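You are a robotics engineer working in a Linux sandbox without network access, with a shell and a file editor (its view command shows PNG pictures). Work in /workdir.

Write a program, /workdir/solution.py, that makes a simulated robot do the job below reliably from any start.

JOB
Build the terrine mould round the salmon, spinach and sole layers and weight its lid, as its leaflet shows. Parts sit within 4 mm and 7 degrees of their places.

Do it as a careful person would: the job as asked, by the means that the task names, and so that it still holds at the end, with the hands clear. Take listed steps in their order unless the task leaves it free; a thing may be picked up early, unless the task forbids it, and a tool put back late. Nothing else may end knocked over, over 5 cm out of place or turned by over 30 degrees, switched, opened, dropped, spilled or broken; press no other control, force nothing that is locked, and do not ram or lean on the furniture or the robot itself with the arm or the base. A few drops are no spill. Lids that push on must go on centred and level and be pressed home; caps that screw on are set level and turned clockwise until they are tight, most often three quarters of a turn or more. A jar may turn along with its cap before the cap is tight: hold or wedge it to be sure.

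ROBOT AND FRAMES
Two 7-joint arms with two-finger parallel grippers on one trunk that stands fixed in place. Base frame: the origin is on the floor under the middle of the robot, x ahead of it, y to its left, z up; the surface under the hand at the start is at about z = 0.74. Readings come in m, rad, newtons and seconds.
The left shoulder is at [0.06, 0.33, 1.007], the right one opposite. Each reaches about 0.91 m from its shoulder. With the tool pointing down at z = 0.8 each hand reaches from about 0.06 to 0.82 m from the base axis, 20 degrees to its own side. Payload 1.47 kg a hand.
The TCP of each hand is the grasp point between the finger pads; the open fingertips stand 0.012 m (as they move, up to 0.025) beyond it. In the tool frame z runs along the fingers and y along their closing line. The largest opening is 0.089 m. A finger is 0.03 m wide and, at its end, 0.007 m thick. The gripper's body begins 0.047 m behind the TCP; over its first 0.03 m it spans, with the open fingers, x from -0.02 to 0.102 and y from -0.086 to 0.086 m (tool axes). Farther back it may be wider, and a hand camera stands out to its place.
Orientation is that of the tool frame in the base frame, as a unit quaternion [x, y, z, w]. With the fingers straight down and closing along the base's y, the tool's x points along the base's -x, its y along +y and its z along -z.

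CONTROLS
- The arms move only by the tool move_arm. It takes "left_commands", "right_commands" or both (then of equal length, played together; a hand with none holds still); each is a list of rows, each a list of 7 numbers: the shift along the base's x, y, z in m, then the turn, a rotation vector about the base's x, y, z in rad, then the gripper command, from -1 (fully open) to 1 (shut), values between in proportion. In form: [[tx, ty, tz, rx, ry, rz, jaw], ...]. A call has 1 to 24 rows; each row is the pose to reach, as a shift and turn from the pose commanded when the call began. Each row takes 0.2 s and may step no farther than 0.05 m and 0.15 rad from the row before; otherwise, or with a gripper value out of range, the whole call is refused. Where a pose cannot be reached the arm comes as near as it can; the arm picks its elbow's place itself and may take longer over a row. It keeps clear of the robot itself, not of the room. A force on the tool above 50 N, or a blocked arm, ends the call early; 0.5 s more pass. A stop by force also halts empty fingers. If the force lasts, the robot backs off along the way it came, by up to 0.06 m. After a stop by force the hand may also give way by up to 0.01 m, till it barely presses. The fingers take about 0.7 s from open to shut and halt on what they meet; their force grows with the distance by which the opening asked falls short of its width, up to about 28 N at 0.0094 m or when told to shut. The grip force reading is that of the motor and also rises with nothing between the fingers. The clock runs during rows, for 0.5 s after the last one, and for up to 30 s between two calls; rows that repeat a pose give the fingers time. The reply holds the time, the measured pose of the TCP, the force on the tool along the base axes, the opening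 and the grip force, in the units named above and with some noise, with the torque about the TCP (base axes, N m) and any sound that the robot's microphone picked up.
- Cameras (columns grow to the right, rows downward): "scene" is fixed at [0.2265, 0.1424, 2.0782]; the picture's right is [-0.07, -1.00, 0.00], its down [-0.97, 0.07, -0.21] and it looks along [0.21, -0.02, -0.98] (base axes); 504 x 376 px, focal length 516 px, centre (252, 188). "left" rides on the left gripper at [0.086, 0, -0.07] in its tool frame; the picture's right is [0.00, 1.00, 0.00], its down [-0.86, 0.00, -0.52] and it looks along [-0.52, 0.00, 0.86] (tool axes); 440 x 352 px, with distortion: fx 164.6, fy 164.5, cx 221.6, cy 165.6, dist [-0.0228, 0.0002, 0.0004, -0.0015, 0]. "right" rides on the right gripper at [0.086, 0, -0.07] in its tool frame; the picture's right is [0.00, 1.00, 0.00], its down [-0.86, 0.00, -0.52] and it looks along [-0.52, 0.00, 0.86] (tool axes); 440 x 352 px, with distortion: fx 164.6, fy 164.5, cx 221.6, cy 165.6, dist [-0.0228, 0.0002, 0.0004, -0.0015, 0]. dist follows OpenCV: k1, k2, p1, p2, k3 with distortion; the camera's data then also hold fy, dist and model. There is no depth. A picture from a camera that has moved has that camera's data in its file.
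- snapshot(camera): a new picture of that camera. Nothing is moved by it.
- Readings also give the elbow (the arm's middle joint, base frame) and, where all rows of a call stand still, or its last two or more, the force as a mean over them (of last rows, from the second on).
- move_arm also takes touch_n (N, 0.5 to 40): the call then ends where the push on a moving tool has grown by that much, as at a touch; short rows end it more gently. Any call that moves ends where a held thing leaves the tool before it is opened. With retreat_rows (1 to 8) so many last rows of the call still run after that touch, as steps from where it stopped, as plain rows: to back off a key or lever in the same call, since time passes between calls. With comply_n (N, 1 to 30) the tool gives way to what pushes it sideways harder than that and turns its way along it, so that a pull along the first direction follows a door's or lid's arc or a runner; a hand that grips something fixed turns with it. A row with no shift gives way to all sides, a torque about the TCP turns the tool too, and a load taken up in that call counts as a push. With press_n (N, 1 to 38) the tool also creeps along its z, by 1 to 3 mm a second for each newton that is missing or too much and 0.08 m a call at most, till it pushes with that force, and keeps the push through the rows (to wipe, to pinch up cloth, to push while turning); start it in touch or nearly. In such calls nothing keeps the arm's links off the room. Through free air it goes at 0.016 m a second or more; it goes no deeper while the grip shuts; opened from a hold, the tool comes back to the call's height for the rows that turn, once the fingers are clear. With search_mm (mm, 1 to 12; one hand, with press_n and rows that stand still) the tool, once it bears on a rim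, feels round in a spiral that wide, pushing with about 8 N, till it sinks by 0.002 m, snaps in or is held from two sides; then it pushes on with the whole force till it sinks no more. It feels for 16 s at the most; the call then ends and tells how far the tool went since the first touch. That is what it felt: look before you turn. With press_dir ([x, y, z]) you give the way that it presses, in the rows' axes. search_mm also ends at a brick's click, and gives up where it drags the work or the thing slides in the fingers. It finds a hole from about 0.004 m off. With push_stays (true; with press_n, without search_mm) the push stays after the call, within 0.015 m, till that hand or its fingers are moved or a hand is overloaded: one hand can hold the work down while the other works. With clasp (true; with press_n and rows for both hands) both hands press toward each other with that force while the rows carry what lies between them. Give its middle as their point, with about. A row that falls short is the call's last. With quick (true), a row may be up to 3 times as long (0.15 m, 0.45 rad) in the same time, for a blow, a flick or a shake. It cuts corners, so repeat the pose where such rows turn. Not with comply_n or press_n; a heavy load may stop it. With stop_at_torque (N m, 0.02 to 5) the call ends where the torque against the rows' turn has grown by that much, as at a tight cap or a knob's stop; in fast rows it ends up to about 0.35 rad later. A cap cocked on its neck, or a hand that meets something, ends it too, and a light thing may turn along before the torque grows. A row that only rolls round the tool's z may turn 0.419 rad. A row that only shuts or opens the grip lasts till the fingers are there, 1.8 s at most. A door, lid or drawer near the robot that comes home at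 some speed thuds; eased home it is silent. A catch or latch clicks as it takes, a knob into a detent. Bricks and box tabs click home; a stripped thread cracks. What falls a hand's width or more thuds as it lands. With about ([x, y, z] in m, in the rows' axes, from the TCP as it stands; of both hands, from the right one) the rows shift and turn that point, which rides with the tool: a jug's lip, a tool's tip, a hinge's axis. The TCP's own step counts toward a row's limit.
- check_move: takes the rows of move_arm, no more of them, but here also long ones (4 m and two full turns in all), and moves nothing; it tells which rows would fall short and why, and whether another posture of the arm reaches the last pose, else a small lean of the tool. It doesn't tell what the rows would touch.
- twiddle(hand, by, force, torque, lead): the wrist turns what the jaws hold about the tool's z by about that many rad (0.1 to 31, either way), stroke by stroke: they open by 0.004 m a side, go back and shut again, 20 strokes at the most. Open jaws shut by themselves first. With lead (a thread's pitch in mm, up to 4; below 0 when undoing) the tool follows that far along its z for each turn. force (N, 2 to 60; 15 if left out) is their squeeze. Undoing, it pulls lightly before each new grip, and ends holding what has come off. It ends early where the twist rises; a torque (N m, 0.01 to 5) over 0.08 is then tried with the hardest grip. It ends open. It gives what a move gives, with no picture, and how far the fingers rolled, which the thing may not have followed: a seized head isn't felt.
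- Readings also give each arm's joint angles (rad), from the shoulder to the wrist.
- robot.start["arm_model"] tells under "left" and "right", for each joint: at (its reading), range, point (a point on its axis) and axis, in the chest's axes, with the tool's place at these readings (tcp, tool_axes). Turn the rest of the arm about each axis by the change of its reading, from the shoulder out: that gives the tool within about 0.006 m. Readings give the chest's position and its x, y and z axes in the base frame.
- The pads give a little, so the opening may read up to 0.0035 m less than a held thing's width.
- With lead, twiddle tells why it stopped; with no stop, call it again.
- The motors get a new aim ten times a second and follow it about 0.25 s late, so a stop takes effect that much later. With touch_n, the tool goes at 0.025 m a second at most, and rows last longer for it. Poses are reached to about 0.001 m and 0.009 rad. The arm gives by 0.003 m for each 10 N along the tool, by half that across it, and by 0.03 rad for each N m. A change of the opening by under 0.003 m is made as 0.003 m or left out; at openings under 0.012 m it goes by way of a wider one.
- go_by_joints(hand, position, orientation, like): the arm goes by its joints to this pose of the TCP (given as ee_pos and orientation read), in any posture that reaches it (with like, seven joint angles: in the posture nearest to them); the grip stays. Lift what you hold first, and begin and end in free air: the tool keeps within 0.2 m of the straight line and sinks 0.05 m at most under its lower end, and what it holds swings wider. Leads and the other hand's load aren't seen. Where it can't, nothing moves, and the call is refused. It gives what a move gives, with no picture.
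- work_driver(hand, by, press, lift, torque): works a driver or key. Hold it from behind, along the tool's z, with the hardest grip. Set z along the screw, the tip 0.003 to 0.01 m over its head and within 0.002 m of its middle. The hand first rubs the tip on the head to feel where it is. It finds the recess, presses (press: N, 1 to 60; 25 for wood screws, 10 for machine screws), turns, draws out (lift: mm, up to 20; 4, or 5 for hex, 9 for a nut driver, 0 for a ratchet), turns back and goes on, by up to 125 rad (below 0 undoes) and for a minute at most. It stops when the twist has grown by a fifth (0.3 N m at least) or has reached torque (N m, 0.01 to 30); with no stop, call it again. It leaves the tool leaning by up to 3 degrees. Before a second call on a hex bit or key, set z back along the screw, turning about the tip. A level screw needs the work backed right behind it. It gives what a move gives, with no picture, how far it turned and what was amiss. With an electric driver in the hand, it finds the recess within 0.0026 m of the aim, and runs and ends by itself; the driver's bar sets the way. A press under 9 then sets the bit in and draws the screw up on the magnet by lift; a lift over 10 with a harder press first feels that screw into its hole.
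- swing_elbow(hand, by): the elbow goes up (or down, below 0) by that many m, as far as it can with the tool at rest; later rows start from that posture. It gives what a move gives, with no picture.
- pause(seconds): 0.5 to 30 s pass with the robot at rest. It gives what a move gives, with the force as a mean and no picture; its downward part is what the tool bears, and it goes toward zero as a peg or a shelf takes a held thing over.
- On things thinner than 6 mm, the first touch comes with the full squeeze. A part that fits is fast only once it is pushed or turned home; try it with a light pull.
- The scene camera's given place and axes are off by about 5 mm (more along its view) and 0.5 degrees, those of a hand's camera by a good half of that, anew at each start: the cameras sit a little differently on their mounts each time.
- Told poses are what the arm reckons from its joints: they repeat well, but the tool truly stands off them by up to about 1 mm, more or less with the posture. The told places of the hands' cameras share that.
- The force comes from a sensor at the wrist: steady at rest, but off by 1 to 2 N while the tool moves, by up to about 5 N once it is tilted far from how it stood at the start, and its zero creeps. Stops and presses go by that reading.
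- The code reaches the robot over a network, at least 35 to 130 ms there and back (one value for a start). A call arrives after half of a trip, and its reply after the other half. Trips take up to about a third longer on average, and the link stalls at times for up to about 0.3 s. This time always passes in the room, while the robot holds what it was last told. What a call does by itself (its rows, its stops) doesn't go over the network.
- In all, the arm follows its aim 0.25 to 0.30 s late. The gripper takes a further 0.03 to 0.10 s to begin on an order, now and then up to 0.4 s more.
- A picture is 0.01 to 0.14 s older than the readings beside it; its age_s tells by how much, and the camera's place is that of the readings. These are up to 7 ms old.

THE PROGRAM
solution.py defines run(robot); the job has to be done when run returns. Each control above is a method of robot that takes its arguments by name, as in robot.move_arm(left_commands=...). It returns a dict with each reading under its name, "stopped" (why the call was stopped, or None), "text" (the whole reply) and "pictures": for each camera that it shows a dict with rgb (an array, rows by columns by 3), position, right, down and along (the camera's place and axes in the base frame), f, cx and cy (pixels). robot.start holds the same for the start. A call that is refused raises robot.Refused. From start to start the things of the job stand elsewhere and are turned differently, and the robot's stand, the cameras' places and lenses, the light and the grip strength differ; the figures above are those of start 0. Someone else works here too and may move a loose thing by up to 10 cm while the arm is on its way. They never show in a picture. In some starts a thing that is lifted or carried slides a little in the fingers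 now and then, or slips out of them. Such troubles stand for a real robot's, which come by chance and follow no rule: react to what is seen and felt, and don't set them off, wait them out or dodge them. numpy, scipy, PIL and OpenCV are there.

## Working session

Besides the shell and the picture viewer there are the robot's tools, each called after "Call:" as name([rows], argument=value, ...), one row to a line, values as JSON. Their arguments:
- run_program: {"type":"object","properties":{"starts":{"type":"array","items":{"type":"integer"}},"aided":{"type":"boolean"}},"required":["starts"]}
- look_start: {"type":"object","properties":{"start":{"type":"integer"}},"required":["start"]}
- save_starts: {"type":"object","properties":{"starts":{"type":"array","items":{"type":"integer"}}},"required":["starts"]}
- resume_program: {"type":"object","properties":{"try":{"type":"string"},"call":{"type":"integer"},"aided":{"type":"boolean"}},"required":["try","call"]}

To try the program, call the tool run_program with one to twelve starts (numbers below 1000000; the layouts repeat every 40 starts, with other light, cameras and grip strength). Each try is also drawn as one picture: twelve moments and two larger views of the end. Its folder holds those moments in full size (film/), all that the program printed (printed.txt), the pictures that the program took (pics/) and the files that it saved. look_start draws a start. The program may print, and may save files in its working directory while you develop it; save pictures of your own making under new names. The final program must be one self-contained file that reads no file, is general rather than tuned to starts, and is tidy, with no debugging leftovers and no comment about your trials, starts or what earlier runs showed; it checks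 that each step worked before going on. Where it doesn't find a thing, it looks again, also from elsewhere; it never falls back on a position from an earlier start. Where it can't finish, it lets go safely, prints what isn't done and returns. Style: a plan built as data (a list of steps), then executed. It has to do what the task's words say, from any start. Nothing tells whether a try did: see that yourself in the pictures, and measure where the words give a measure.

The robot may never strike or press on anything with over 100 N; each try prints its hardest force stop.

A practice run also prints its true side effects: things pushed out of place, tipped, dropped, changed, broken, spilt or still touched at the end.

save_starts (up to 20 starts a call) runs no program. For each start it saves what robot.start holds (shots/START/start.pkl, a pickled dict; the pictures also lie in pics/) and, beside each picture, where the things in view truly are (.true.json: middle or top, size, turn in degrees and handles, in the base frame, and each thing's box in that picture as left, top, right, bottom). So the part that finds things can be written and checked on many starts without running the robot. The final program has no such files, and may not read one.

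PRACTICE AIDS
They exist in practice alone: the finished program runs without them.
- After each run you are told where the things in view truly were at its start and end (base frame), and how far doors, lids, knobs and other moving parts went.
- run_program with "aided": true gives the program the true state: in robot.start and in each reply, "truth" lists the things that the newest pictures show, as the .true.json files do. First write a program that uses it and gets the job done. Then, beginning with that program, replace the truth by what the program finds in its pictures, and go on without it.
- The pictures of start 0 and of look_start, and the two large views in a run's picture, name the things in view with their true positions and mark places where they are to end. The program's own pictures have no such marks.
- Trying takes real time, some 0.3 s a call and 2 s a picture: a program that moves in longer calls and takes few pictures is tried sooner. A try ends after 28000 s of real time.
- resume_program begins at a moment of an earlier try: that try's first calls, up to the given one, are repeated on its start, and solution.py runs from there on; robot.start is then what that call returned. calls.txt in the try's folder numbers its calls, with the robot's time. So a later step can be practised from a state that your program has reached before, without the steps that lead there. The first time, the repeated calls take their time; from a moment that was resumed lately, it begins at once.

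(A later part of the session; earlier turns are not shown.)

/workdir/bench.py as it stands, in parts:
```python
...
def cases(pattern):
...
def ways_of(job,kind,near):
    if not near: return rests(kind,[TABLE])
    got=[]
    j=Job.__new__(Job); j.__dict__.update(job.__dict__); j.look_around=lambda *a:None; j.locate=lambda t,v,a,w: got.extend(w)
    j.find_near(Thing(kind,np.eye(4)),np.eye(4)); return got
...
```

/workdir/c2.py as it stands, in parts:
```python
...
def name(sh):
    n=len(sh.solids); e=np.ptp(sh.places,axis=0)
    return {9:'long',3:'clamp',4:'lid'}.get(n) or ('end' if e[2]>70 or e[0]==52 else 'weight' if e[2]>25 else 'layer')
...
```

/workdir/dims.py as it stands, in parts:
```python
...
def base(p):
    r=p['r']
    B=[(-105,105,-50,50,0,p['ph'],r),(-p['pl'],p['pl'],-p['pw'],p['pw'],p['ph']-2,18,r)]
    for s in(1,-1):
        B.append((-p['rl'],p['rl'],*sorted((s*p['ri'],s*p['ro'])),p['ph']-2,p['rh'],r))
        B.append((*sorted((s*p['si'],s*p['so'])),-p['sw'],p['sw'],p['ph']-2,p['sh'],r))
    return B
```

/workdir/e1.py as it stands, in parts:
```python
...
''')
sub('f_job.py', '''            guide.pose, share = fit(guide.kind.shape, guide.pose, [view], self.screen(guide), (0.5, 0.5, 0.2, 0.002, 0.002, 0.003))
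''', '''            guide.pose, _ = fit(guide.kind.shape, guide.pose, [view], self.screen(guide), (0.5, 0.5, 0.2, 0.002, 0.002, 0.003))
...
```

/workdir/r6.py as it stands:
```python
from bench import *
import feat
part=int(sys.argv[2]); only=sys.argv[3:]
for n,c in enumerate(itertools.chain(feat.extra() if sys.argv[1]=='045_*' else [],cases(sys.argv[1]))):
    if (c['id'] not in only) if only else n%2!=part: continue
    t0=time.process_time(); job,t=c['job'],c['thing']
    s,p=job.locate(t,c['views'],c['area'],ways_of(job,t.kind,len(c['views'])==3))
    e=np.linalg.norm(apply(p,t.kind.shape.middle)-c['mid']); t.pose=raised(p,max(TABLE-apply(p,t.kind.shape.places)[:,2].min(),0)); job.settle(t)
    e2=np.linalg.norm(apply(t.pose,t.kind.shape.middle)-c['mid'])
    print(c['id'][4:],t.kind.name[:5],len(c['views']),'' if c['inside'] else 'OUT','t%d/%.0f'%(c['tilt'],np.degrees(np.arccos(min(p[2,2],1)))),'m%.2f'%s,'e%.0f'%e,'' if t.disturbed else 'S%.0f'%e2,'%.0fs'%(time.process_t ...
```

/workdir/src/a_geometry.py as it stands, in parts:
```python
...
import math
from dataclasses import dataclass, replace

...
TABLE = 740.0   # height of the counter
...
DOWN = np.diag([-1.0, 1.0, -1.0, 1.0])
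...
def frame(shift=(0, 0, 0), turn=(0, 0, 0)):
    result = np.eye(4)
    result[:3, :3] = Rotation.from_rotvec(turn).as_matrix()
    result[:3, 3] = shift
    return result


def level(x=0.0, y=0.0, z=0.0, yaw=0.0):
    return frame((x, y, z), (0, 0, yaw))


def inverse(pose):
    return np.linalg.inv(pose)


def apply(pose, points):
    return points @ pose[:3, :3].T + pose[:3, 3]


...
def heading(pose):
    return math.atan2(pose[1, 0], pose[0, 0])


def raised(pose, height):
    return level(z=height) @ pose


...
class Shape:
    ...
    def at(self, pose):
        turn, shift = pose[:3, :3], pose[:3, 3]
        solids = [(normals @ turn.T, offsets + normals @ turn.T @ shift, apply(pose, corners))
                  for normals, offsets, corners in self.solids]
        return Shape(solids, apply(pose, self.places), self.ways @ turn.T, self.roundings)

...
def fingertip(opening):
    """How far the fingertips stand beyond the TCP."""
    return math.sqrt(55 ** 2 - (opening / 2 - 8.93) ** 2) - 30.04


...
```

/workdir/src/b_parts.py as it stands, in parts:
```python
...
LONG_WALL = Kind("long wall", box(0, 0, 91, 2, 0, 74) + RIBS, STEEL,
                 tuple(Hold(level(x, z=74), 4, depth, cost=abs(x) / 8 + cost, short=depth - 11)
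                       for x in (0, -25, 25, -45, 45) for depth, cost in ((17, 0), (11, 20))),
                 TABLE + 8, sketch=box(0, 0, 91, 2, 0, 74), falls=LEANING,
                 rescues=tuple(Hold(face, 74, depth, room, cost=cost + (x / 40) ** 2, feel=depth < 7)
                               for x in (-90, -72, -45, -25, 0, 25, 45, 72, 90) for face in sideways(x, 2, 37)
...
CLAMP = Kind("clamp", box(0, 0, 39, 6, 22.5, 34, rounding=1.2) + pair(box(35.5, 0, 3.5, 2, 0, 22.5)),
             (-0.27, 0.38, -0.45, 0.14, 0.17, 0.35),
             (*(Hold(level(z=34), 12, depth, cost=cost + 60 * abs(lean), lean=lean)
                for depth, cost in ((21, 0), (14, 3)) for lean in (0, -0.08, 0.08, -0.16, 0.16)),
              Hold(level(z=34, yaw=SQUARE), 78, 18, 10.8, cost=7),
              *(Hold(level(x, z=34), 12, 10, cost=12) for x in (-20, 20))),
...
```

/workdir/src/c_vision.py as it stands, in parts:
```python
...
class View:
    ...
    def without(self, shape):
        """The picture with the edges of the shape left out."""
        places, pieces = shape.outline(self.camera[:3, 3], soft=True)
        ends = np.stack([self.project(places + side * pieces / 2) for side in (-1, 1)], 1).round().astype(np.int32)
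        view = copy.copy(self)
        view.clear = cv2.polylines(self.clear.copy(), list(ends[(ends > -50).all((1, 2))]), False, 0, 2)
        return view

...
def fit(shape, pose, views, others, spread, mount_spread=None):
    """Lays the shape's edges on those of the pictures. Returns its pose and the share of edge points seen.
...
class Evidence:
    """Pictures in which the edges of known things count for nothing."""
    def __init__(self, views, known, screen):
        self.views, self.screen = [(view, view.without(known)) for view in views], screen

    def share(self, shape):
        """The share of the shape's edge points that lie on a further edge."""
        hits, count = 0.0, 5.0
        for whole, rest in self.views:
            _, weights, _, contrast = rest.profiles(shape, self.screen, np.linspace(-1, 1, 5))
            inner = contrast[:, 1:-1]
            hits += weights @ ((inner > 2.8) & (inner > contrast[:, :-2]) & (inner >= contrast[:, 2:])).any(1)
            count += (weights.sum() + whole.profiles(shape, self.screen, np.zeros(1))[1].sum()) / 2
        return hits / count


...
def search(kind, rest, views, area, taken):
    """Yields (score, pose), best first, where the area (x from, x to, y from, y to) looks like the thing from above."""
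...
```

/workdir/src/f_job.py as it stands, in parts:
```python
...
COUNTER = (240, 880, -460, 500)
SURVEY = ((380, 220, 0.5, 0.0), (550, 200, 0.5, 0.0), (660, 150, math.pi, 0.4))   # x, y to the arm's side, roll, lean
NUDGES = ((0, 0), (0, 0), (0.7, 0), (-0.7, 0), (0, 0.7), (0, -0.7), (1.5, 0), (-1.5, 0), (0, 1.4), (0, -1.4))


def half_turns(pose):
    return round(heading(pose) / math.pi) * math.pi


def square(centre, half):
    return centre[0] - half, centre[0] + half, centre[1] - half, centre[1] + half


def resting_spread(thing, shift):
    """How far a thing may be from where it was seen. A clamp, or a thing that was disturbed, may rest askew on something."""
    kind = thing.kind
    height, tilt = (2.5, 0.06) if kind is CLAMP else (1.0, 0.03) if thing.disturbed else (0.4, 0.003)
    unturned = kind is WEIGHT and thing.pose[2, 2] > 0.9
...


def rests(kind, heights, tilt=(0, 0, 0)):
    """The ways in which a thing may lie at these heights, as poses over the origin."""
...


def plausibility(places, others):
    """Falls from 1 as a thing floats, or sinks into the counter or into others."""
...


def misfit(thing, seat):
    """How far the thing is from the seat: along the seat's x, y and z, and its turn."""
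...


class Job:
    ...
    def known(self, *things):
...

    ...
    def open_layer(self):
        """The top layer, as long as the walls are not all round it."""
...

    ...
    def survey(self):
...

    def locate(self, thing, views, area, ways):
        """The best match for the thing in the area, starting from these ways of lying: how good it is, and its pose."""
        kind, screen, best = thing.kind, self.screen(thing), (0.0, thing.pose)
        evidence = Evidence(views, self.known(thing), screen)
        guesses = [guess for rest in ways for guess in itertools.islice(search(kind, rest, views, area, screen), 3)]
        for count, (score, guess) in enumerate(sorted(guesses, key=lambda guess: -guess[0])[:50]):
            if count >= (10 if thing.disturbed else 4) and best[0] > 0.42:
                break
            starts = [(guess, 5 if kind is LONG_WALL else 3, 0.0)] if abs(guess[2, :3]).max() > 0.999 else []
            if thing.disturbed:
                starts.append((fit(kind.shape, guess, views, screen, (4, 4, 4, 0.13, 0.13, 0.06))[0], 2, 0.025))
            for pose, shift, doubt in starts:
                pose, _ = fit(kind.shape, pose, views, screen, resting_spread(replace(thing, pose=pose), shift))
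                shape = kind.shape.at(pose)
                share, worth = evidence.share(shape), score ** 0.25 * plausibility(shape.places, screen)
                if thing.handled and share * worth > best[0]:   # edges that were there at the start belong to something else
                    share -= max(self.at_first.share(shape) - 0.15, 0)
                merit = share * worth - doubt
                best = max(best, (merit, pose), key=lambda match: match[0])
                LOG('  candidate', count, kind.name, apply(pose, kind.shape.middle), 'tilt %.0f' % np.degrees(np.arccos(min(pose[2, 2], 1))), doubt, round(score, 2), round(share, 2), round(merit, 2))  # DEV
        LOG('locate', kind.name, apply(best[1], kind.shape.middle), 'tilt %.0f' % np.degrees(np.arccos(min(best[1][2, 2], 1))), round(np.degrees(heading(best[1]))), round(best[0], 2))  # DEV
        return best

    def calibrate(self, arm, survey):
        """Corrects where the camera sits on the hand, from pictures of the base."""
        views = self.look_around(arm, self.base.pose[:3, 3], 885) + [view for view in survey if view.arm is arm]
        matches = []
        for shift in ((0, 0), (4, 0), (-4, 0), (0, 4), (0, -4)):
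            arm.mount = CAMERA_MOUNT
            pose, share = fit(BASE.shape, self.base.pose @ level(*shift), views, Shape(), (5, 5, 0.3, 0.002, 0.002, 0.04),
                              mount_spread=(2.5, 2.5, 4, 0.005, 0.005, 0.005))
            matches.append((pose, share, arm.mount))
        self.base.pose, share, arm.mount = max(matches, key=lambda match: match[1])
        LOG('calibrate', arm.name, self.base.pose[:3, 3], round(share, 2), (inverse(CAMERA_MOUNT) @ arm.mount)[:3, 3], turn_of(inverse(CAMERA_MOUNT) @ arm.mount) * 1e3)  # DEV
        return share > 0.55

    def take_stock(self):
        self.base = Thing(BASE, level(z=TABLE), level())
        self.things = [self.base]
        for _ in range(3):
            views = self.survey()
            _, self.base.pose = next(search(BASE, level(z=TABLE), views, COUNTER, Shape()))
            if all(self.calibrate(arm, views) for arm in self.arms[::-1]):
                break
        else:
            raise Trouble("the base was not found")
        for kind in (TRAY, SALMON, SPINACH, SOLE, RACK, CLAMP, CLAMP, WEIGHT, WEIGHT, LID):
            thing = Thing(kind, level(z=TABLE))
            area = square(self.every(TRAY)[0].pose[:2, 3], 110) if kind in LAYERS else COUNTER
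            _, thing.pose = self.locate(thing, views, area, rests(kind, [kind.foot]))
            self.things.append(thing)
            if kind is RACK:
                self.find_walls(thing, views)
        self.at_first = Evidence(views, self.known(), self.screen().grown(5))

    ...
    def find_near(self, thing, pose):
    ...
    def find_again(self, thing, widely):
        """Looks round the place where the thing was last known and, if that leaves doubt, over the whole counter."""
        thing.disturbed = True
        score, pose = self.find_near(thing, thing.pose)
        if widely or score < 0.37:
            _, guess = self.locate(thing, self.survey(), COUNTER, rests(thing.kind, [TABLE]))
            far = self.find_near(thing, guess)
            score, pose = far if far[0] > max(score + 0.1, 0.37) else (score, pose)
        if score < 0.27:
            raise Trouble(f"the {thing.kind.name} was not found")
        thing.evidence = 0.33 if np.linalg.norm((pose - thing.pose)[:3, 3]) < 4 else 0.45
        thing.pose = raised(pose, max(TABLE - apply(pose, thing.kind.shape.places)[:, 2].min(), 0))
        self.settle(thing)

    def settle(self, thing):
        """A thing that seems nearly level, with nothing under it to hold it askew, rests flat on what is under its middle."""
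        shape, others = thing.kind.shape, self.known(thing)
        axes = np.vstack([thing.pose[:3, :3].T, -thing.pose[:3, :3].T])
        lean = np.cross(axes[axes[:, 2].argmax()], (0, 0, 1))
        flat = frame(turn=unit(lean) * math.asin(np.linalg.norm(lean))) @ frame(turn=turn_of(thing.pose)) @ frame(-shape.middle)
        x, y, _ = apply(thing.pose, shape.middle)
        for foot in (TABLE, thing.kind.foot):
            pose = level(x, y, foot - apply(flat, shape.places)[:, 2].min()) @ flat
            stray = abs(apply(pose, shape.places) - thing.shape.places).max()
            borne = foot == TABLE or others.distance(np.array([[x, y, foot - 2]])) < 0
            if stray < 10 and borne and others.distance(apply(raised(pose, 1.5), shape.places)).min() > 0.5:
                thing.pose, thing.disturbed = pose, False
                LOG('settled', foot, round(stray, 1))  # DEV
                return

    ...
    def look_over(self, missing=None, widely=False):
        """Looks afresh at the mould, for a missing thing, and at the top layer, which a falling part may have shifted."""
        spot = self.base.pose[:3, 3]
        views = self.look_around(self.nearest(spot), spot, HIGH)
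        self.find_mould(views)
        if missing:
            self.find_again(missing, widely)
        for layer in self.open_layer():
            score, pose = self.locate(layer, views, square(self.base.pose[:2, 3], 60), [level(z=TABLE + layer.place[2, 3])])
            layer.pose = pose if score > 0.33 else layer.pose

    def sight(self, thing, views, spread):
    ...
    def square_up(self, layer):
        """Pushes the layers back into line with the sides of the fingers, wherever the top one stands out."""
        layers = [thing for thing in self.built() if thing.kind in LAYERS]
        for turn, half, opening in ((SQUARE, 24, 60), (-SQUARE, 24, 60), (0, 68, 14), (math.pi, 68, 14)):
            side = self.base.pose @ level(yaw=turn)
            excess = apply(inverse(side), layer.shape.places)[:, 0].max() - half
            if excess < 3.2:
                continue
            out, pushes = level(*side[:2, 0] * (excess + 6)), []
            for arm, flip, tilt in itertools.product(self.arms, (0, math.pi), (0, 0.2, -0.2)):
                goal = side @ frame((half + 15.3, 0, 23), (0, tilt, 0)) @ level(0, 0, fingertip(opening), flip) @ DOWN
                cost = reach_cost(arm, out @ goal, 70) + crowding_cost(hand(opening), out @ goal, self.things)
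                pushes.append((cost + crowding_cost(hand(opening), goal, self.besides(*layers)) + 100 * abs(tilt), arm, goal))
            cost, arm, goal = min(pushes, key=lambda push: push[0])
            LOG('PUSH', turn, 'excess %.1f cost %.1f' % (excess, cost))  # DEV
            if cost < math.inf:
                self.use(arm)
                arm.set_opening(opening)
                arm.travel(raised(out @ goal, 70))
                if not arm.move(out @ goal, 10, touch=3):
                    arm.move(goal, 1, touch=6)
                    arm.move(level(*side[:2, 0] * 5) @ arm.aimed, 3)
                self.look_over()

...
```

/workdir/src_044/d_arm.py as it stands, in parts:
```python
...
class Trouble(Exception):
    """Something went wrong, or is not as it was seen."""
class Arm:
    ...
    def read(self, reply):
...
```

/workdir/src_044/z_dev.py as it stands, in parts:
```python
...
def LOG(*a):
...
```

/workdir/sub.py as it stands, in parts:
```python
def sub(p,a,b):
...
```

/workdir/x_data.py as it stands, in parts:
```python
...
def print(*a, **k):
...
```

```bash
cd /workdir && export OMP_NUM_THREADS=1; python3 - <<'E'
from sub import sub
s=open('src/f_job.py').read(); a=s.index('    def locate'); b=s.index('    def calibrate')
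new='''    def locate(self, thing, views, area, ways):
        """The best match for the thing in the area, starting from these ways of lying."""
        kind, screen, best = thing.kind, self.screen(thing), Match(0.0, thing.pose, 0.0)
        evidence = Evidence(views, self.known(thing), screen)

        def matches(score, guess):
            starts = [(guess, 5 if kind is LONG_WALL else 3, 0.0)] if abs(guess[2, :3]).max() > 0.999 else []
            if thing.disturbed:
                starts.append((fit(kind.shape, guess, views, screen, (4, 4, 4, 0.13, 0.13, 0.06))[0], 2, 0.025))
            for pose, shift, doubt in starts:
                pose, _ = fit(kind.shape, pose, views, screen, resting_spread(replace(thing, pose=pose), shift))
                shape = kind.shape.at(pose)
                share, worth = evidence.share(shape), score ** 0.25 * plausibility(shape.places, screen)
                if thing.handled and share * worth > best.merit:   # edges that were there at the start belong to something else
                    share -= max(self.at_first.share(shape) - 0.15, 0)
                yield Match(share * worth - doubt, pose, score)

        for pictures in (views, evidence.rests) if thing.disturbed else (views,):
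            guesses = [guess for rest in ways for guess in itertools.islice(search(kind, rest, pictures, area, screen), 3)]
            for count, guess in enumerate(sorted(guesses, key=lambda guess: -guess[0])[:30]):
                if count < (10 if thing.disturbed else 4) or best.merit < SURE:
                    best = max(best, *matches(*guess))
            if best.merit > SURE:
                break
        chance = np.random.default_rng(0)
        for _ in range(30 if thing.disturbed and best.merit < SURE else 0):   # rocks the match about points on its edges
            pivot = level(*chance.choice(apply(best.pose, kind.shape.places)))
            best = max(best, *matches(best.score, pivot @ frame(turn=chance.normal(0, 0.2, 3)) @ inverse(pivot) @ best.pose))
        LOG('locate', kind.name, apply(best.pose, kind.shape.middle), 'tilt %.0f' % np.degrees(np.arccos(min(best.pose[2, 2], 1))), round(np.degrees(heading(best.pose))), round(best.merit, 2))  # DEV
        return best

'''
open('src/f_job.py','w').write(s[:a]+new+s[b:])
sub('f_job.py','''def half_turns(pose):''','''@dataclass(order=True)
class Match:
    merit: float
    pose: np.ndarray = field(compare=False)
    score: float = field(compare=False)   # of the search that led to it


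def half_turns(pose):''')
sub('f_job.py','''NUDGES = (''','''SURE, LIKELY, POSSIBLE = 0.42, 0.34, 0.27   # merits of a match
NUDGES = (''')
sub('a_geometry.py','import dataclass, replace','import dataclass, field, replace')
sub('f_job.py','''            _, thing.pose = self.locate(thing, views, area, rests(kind, [kind.foot]))''','''            thing.pose = self.locate(thing, views, area, rests(kind, [kind.foot])).pose''')
s=open('src/f_job.py').read(); a=s.index('        score, pose = self.find_near(thing, thing.pose)'); b=s.index('        self.settle(thing)')
new='''        match = self.find_near(thing, thing.pose)
        if widely or match.merit < LIKELY:
            far = self.find_near(thing, self.locate(thing, self.survey(), COUNTER, rests(thing.kind, [TABLE])).pose)
            match = far if far.merit > max(match.merit + 0.1, LIKELY) else match
        if match.merit < POSSIBLE:
            raise Trouble(f"the {thing.kind.name} was not found")
        thing.evidence = 0.33 if np.linalg.norm((match.pose - thing.pose)[:3, 3]) < 4 else 0.45
        thing.pose = raised(match.pose, max(TABLE - apply(match.pose, thing.kind.shape.places)[:, 2].min(), 0))
'''
open('src/f_job.py','w').write(s[:a]+new+s[b:])
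sub('f_job.py','''            score, pose = self.locate(layer, views, square(self.base.pose[:2, 3], 60), [level(z=TABLE + layer.place[2, 3])])
            layer.pose = pose if score > 0.33 else layer.pose
''','''            layer.disturbed = False
            match = self.locate(layer, views, square(self.base.pose[:2, 3], 60), [level(z=TABLE + layer.place[2, 3])])
            layer.pose = match.pose if match.merit > POSSIBLE else layer.pose
''')
sub('c_vision.py','''        self.views, self.screen = [(view, view.without(known)) for view in views], screen''','''        self.views, self.rests, self.screen = views, [view.without(known) for view in views], screen''')
sub('c_vision.py','''for whole, rest in self.views:''','''for whole, rest in zip(self.views, self.rests):''')
sub('f_job.py','''            for arm, flip, tilt in itertools.product(self.arms, (0, math.pi), (0, 0.2, -0.2)):
                goal = side @ frame((half + 15.3, 0, 23), (0, tilt, 0)) @ level(0, 0, fingertip(opening), flip) @ DOWN
''','''            for arm, flip in itertools.product(self.arms, (0, math.pi)):
                goal = side @ level(half + 15.3, 0, 23 + fingertip(opening), flip) @ DOWN
''')
sub('f_job.py',''' + 100 * abs(tilt), arm, goal))''',''', arm, goal))''')
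sub('f_job.py','''        axes = np.vstack([thing.pose[:3, :3].T, -thing.pose[:3, :3].T])
''','''        axes = np.vstack([thing.pose[:3, :3].T, -thing.pose[:3, :3].T])[[2] if thing.kind is CLAMP else slice(None)]
''')
s=open('r6.py').read().replace("s,p=job.locate(t,c['views'],c['area'],ways_of(job,t.kind,len(c['views'])==3))","m=job.locate(t,c['views'],c['area'],ways_of(job,t.kind,len(c['views'])==3)); s,p=m.merit,m.pose")
open('r6.py','w').write(s)
E
(timeout 3000 python3 r6.py '045_*' 0 267 045_271.2 045_271.3 045_272.7 045_275.0 045_277.13 > /tmp/f0.txt 2>&1 &); cat > r8.py <<'E'
from bench import *
for c in cases('045_*'):
    job=c['job']
    if len(c['views'])!=3: continue
    for layer in job.open_layer():
        c['thing'].pose=c['result'][1]; layer.handled=True
        if np.linalg.norm(c['mid'][:2]-job.base.pose[:2,3])>170 or not c['inside']: continue
        m=job.locate(layer,c['views'],square(job.base.pose[:2,3],60),[level(z=TABLE+layer.place[2,3])])
        C=pickle.load(open(f"runs/045_start{c['id'][4:7]}/cases.pkl",'rb'))[int(c['id'].split('.')[1])]
        T=[t for t in C['truth'] if t['name']==layer.kind.name]
        print(c['id'],layer.kind.name[:5],'m%.2f'%m.merit,misfit(replace(layer,pose=m.pose),job.base.pose@layer.place).round(2),'true',apply(inverse(job.base.pose),np.array(T[-1]['centre'])*1e3)[:2].round(1) if T else '')
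E
timeout 570 python3 r8.py; cat /tmp/f0.txt
```

```text
045_270.3 sole  m0.51 [-6.75 -1.46  0.29  0.03] true [-6.3 -0.3]
045_271.1 sole  m0.48 [-0.37  0.35  0.06  0.02] true [ 1.  -0.2]
045_271.2 sole  m0.54 [-0.3   0.37 -0.1   0.02] true [ 1.  -0.3]
045_272.1 sole  m0.51 [ 0.01 -0.07 -0.93  0.03] true [-0.   0.5]
045_272.2 sole  m0.49 [-0.36 -0.74 -0.89  0.02] true [-0.1  0.3]
045_272.3 sole  m0.48 [ 0.03  0.49 -0.62  0.04] true [-0.3  1.4]
045_273.1 salmo m0.22 [-0.34 -0.83 -0.15  0.  ] true [-0.2 -0.3]
045_273.2 sole  m0.52 [-0.44  2.96 -0.45  0.05] true [0.1 2.6]
045_274.0 sole  m0.34 [-3.64  0.36 -0.58  0.01] true [-4.3  1.3]
045_275.0 spina m0.39 [2.13 0.82 0.08 0.  ] true [ 0.9 -1.1]
045_275.2 sole  m0.50 [-0.59 -0.38 -0.33  0.02] true [-1.6 -1.8]
045_275.3 sole  m0.42 [-0.31 -0.07 -0.5   0.02] true [-1.7 -1.5]
045_276.4 sole  m0.15 [-53.97 -46.22  -1.45   1.46] true [-3.6  0.8]
045_277.1 sole  m0.53 [-0.12 -1.    0.23  0.01] true [ 0.6 -1.8]
045_277.2 sole  m0.57 [-0.64 -0.92 -0.13  0.01] true [ 0.6 -1.7]
045_277.3 sole  m0.53 [-0.58 -1.07 -0.16  0.01] true [ 0.7 -1.7]
```

```bash
cd /workdir; pgrep -af "r6.py|python" | head; echo ---; cat /tmp/f0.txt | tail -30; echo ---; ls; wc -l src/*; cat r6.py; cat src/x_data.py 2>/dev/null || cat x_data.py
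```

```text
29187 timeout 3000 python3 r6.py 045_* 0 267 045_271.2 045_271.3 045_272.7 045_275.0 045_277.13
---
---
an.py
b1.py
b2.py
b3.py
ba.pkl
ba.py
bench.py
build.py
c1.py
c2.pkl
c2.py
c3.py
d1.py
d10.py
d2.py
d3.py
d4.py
d5.pkl
d5.py
d6.pkl
d6.py
d7.py
d8.py
d9.py
dev.py
dims.py
dr.py
e1.py
e2.py
ev.py
explore_lib.py
feat.py
ik.py
lf.py
lg.py
lg2.py
lint.py
m1.py
mont.py
mv.py
o1
o2
par1.pkl
par2.pkl
pics
q1.py
q10.py
q11.py
q12.py
q13.py
q14.py
q15.py
q2.py
q3.py
q4.py
q5.py
q6.py
q7.py
q8.py
q9.py
r1.py
r2.py
r3.py
r4.py
r5.py
r6.py
r7.py
r8.py
replay.py
runs
s1.py
shots
solution.py
src
src_015
src_016
src_019
src_022
src_026
src_029
src_039
src_042
src_044
start0
sub.py
t1.py
t10.py
t11.py
t12.py
t2.py
t3.py
t4.py
t5.py
t6.py
t7.py
t8.py
t9.py
tab.py
v
w1.py
w2.py
w3.py
w4.py
x_data.py
x_dent.py
x_drops.py
x_inject.py
x_over.py
x_profile.py
x_resume.py
  176 src/a_geometry.py
  122 src/b_parts.py
  241 src/c_vision.py
  135 src/d_arm.py
  162 src/e_grips.py
  575 src/f_job.py
   34 src/z_dev.py
 1445 total
from bench import *
import feat
part=int(sys.argv[2]); only=sys.argv[3:]
for n,c in enumerate(itertools.chain(feat.extra() if sys.argv[1]=='045_*' else [],cases(sys.argv[1]))):
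    if (c['id'] not in only) if only else n%2!=part: continue
    t0=time.process_time(); job,t=c['job'],c['thing']
    m=job.locate(t,c['views'],c['area'],ways_of(job,t.kind,len(c['views'])==3)); s,p=m.merit,m.pose
    e=np.linalg.norm(apply(p,t.kind.shape.middle)-c['mid']); t.pose=raised(p,max(TABLE-apply(p,t.kind.shape.places)[:,2].min(),0)); job.settle(t)
    e2=np.linalg.norm(apply(t.pose,t.kind.shape.middle)-c['mid'])
    print(c['id'][4:],t.kind.name[:5],len(c['views']),'' if c['inside'] else 'OUT','t%d/%.0f'%(c['tilt'],np.degrees(np.arccos(min(p[2,2],1)))),'m%.2f'%s,'e%.0f'%e,'' if t.disturbed else 'S%.0f'%e2,'%.0fs'%(time.process_time()-t0),end=' | ',flush=True)
_carry = Job.carry
_state = {'cases': [], 'truth': []}
def carry2(self, thing, grip, goal):
    if 'rng' not in _state:
        rng = _state['rng'] = np.random.default_rng(int(abs(self.base.pose[0, 3]) * 1e4))
        _state['todo'] = [END_WALL, END_WALL, CLAMP, WEIGHT, LONG_WALL] + [[SPINACH], [SOLE], [LID], [LID], [CLAMP]][rng.integers(5)]
        _state['skip'] = {k: rng.integers(2) for k in (CLAMP, WEIGHT, LONG_WALL)}
    rng = _state['rng']
    if thing.kind in _state['todo'] and not thing.__dict__.get('dropped') and sum(t.place is not None for t in self.every(thing.kind)) >= _state['skip'].get(thing.kind, 0):
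        _state['todo'].remove(thing.kind); arm = grip.arm; thing.dropped = True
        load = hand(arm.opening) + thing.kind.shape.at(inverse(grip.tool))
        height = max(self.clear_height(load, arm.pose, goal, [thing]), goal[2, 3], arm.pose[2, 3] + 25)
        arm.lift(20, 7); arm.rise(height)
        start, top = arm.aimed, raised(goal, height - goal[2, 3])
        d = np.linalg.norm((top - start)[:2, 3]); s = rng.uniform(0, 0.9)
        swing = arm.side * (arm.roll(top) - arm.roll(start)) + arm.bearing(top) - arm.bearing(start)
        lean = turn_of(level(yaw=-swing) @ top @ inverse(start)); shift = (top - start)[:3, 3]
        n = math.ceil(max(d / 30, (abs(swing) + np.linalg.norm(lean)) / 0.12, 1)); poses = []
        for share in np.arange(1, n + 1) / n:
            p = level(yaw=swing * share) @ frame(turn=lean * share) @ start; p[:3, 3] = start[:3, 3] + shift * share; poses.append(arm.within_reach(p))
        k = int(s * n); poses = poses[:k + 3]
        while k > 16:
            arm.play(poses[:12]); poses = poses[12:]; k -= 12
        a = arm.aimed; poses += poses[-1:] * 2; wide = min(arm.opening + 12, WIDEST)
        rows = [[*(g[:3, 3] - a[:3, 3]) / 1000, *turn_of(g @ inverse(a)), 1 - 2 * (arm.asked if i < k else wide) / WIDEST] for i, g in enumerate(poses)]
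        arm.read(arm.robot.move_arm(**{arm.name + '_commands': np.array(rows).tolist()})); arm.aimed = arm.pose; arm.asked = wide
        LOG('INJECTED', thing.kind.name, round(s, 2), round(d)); print('DROP', thing.kind.name, end='; ')
        raise Trouble('dev')
    _carry(self, thing, grip, goal)
Job.carry = carry2
_locate = Job.locate
def locate2(self, thing, views, area, ways):
    r = _locate(self, thing, views, area, ways)
    if thing.disturbed:
        import pickle
        truth = [t for v in views for t in (_state['truth'][v.id] or [])]
        _state['cases'].append(dict(index=self.things.index(thing), things=[(t.kind.name, t.pose, t.place) for t in self.things], handled=thing.handled, views=[v.id for v in views], first=[v.id for v in self.first_views], first_parts=_state['first'], mounts={a.name: a.mount for a in self.arms}, area=area, result=r, truth=truth))
        pickle.dump(_state['cases'], open('cases.pkl', 'wb'))
        near = [t for t in truth if t['name'].endswith(thing.kind.name)]
        m = apply(r[1], thing.kind.shape.middle)
        if near:
            t = min(near, key=lambda t: np.linalg.norm(np.array(t['centre']) * 1e3 - m)); LOG('TRUTH', np.array(t['centre']) * 1e3, 'tilt', t['tilt'], 'err %.0f' % np.linalg.norm(np.array(t['centre']) * 1e3 - m))
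    return r
Job.locate = locate2
_stock = Job.take_stock
def stock2(self):
    robot = self.arms[0].robot
    class R:
        def __getattr__(s, n): return getattr(robot, n)
        def snapshot(s, **k):
            r = robot.snapshot(**k); _state['truth'].append(r.get('truth')); return r
    for a in self.arms: a.robot = R()
    _stock(self); _state['first'] = [(t.kind.name, t.pose) for t in self.things]
Job.take_stock = stock2
_print = print
def print(*a, **k):
    if a and a[0] == 'Once more:': return
    _print(*a, **k)
```

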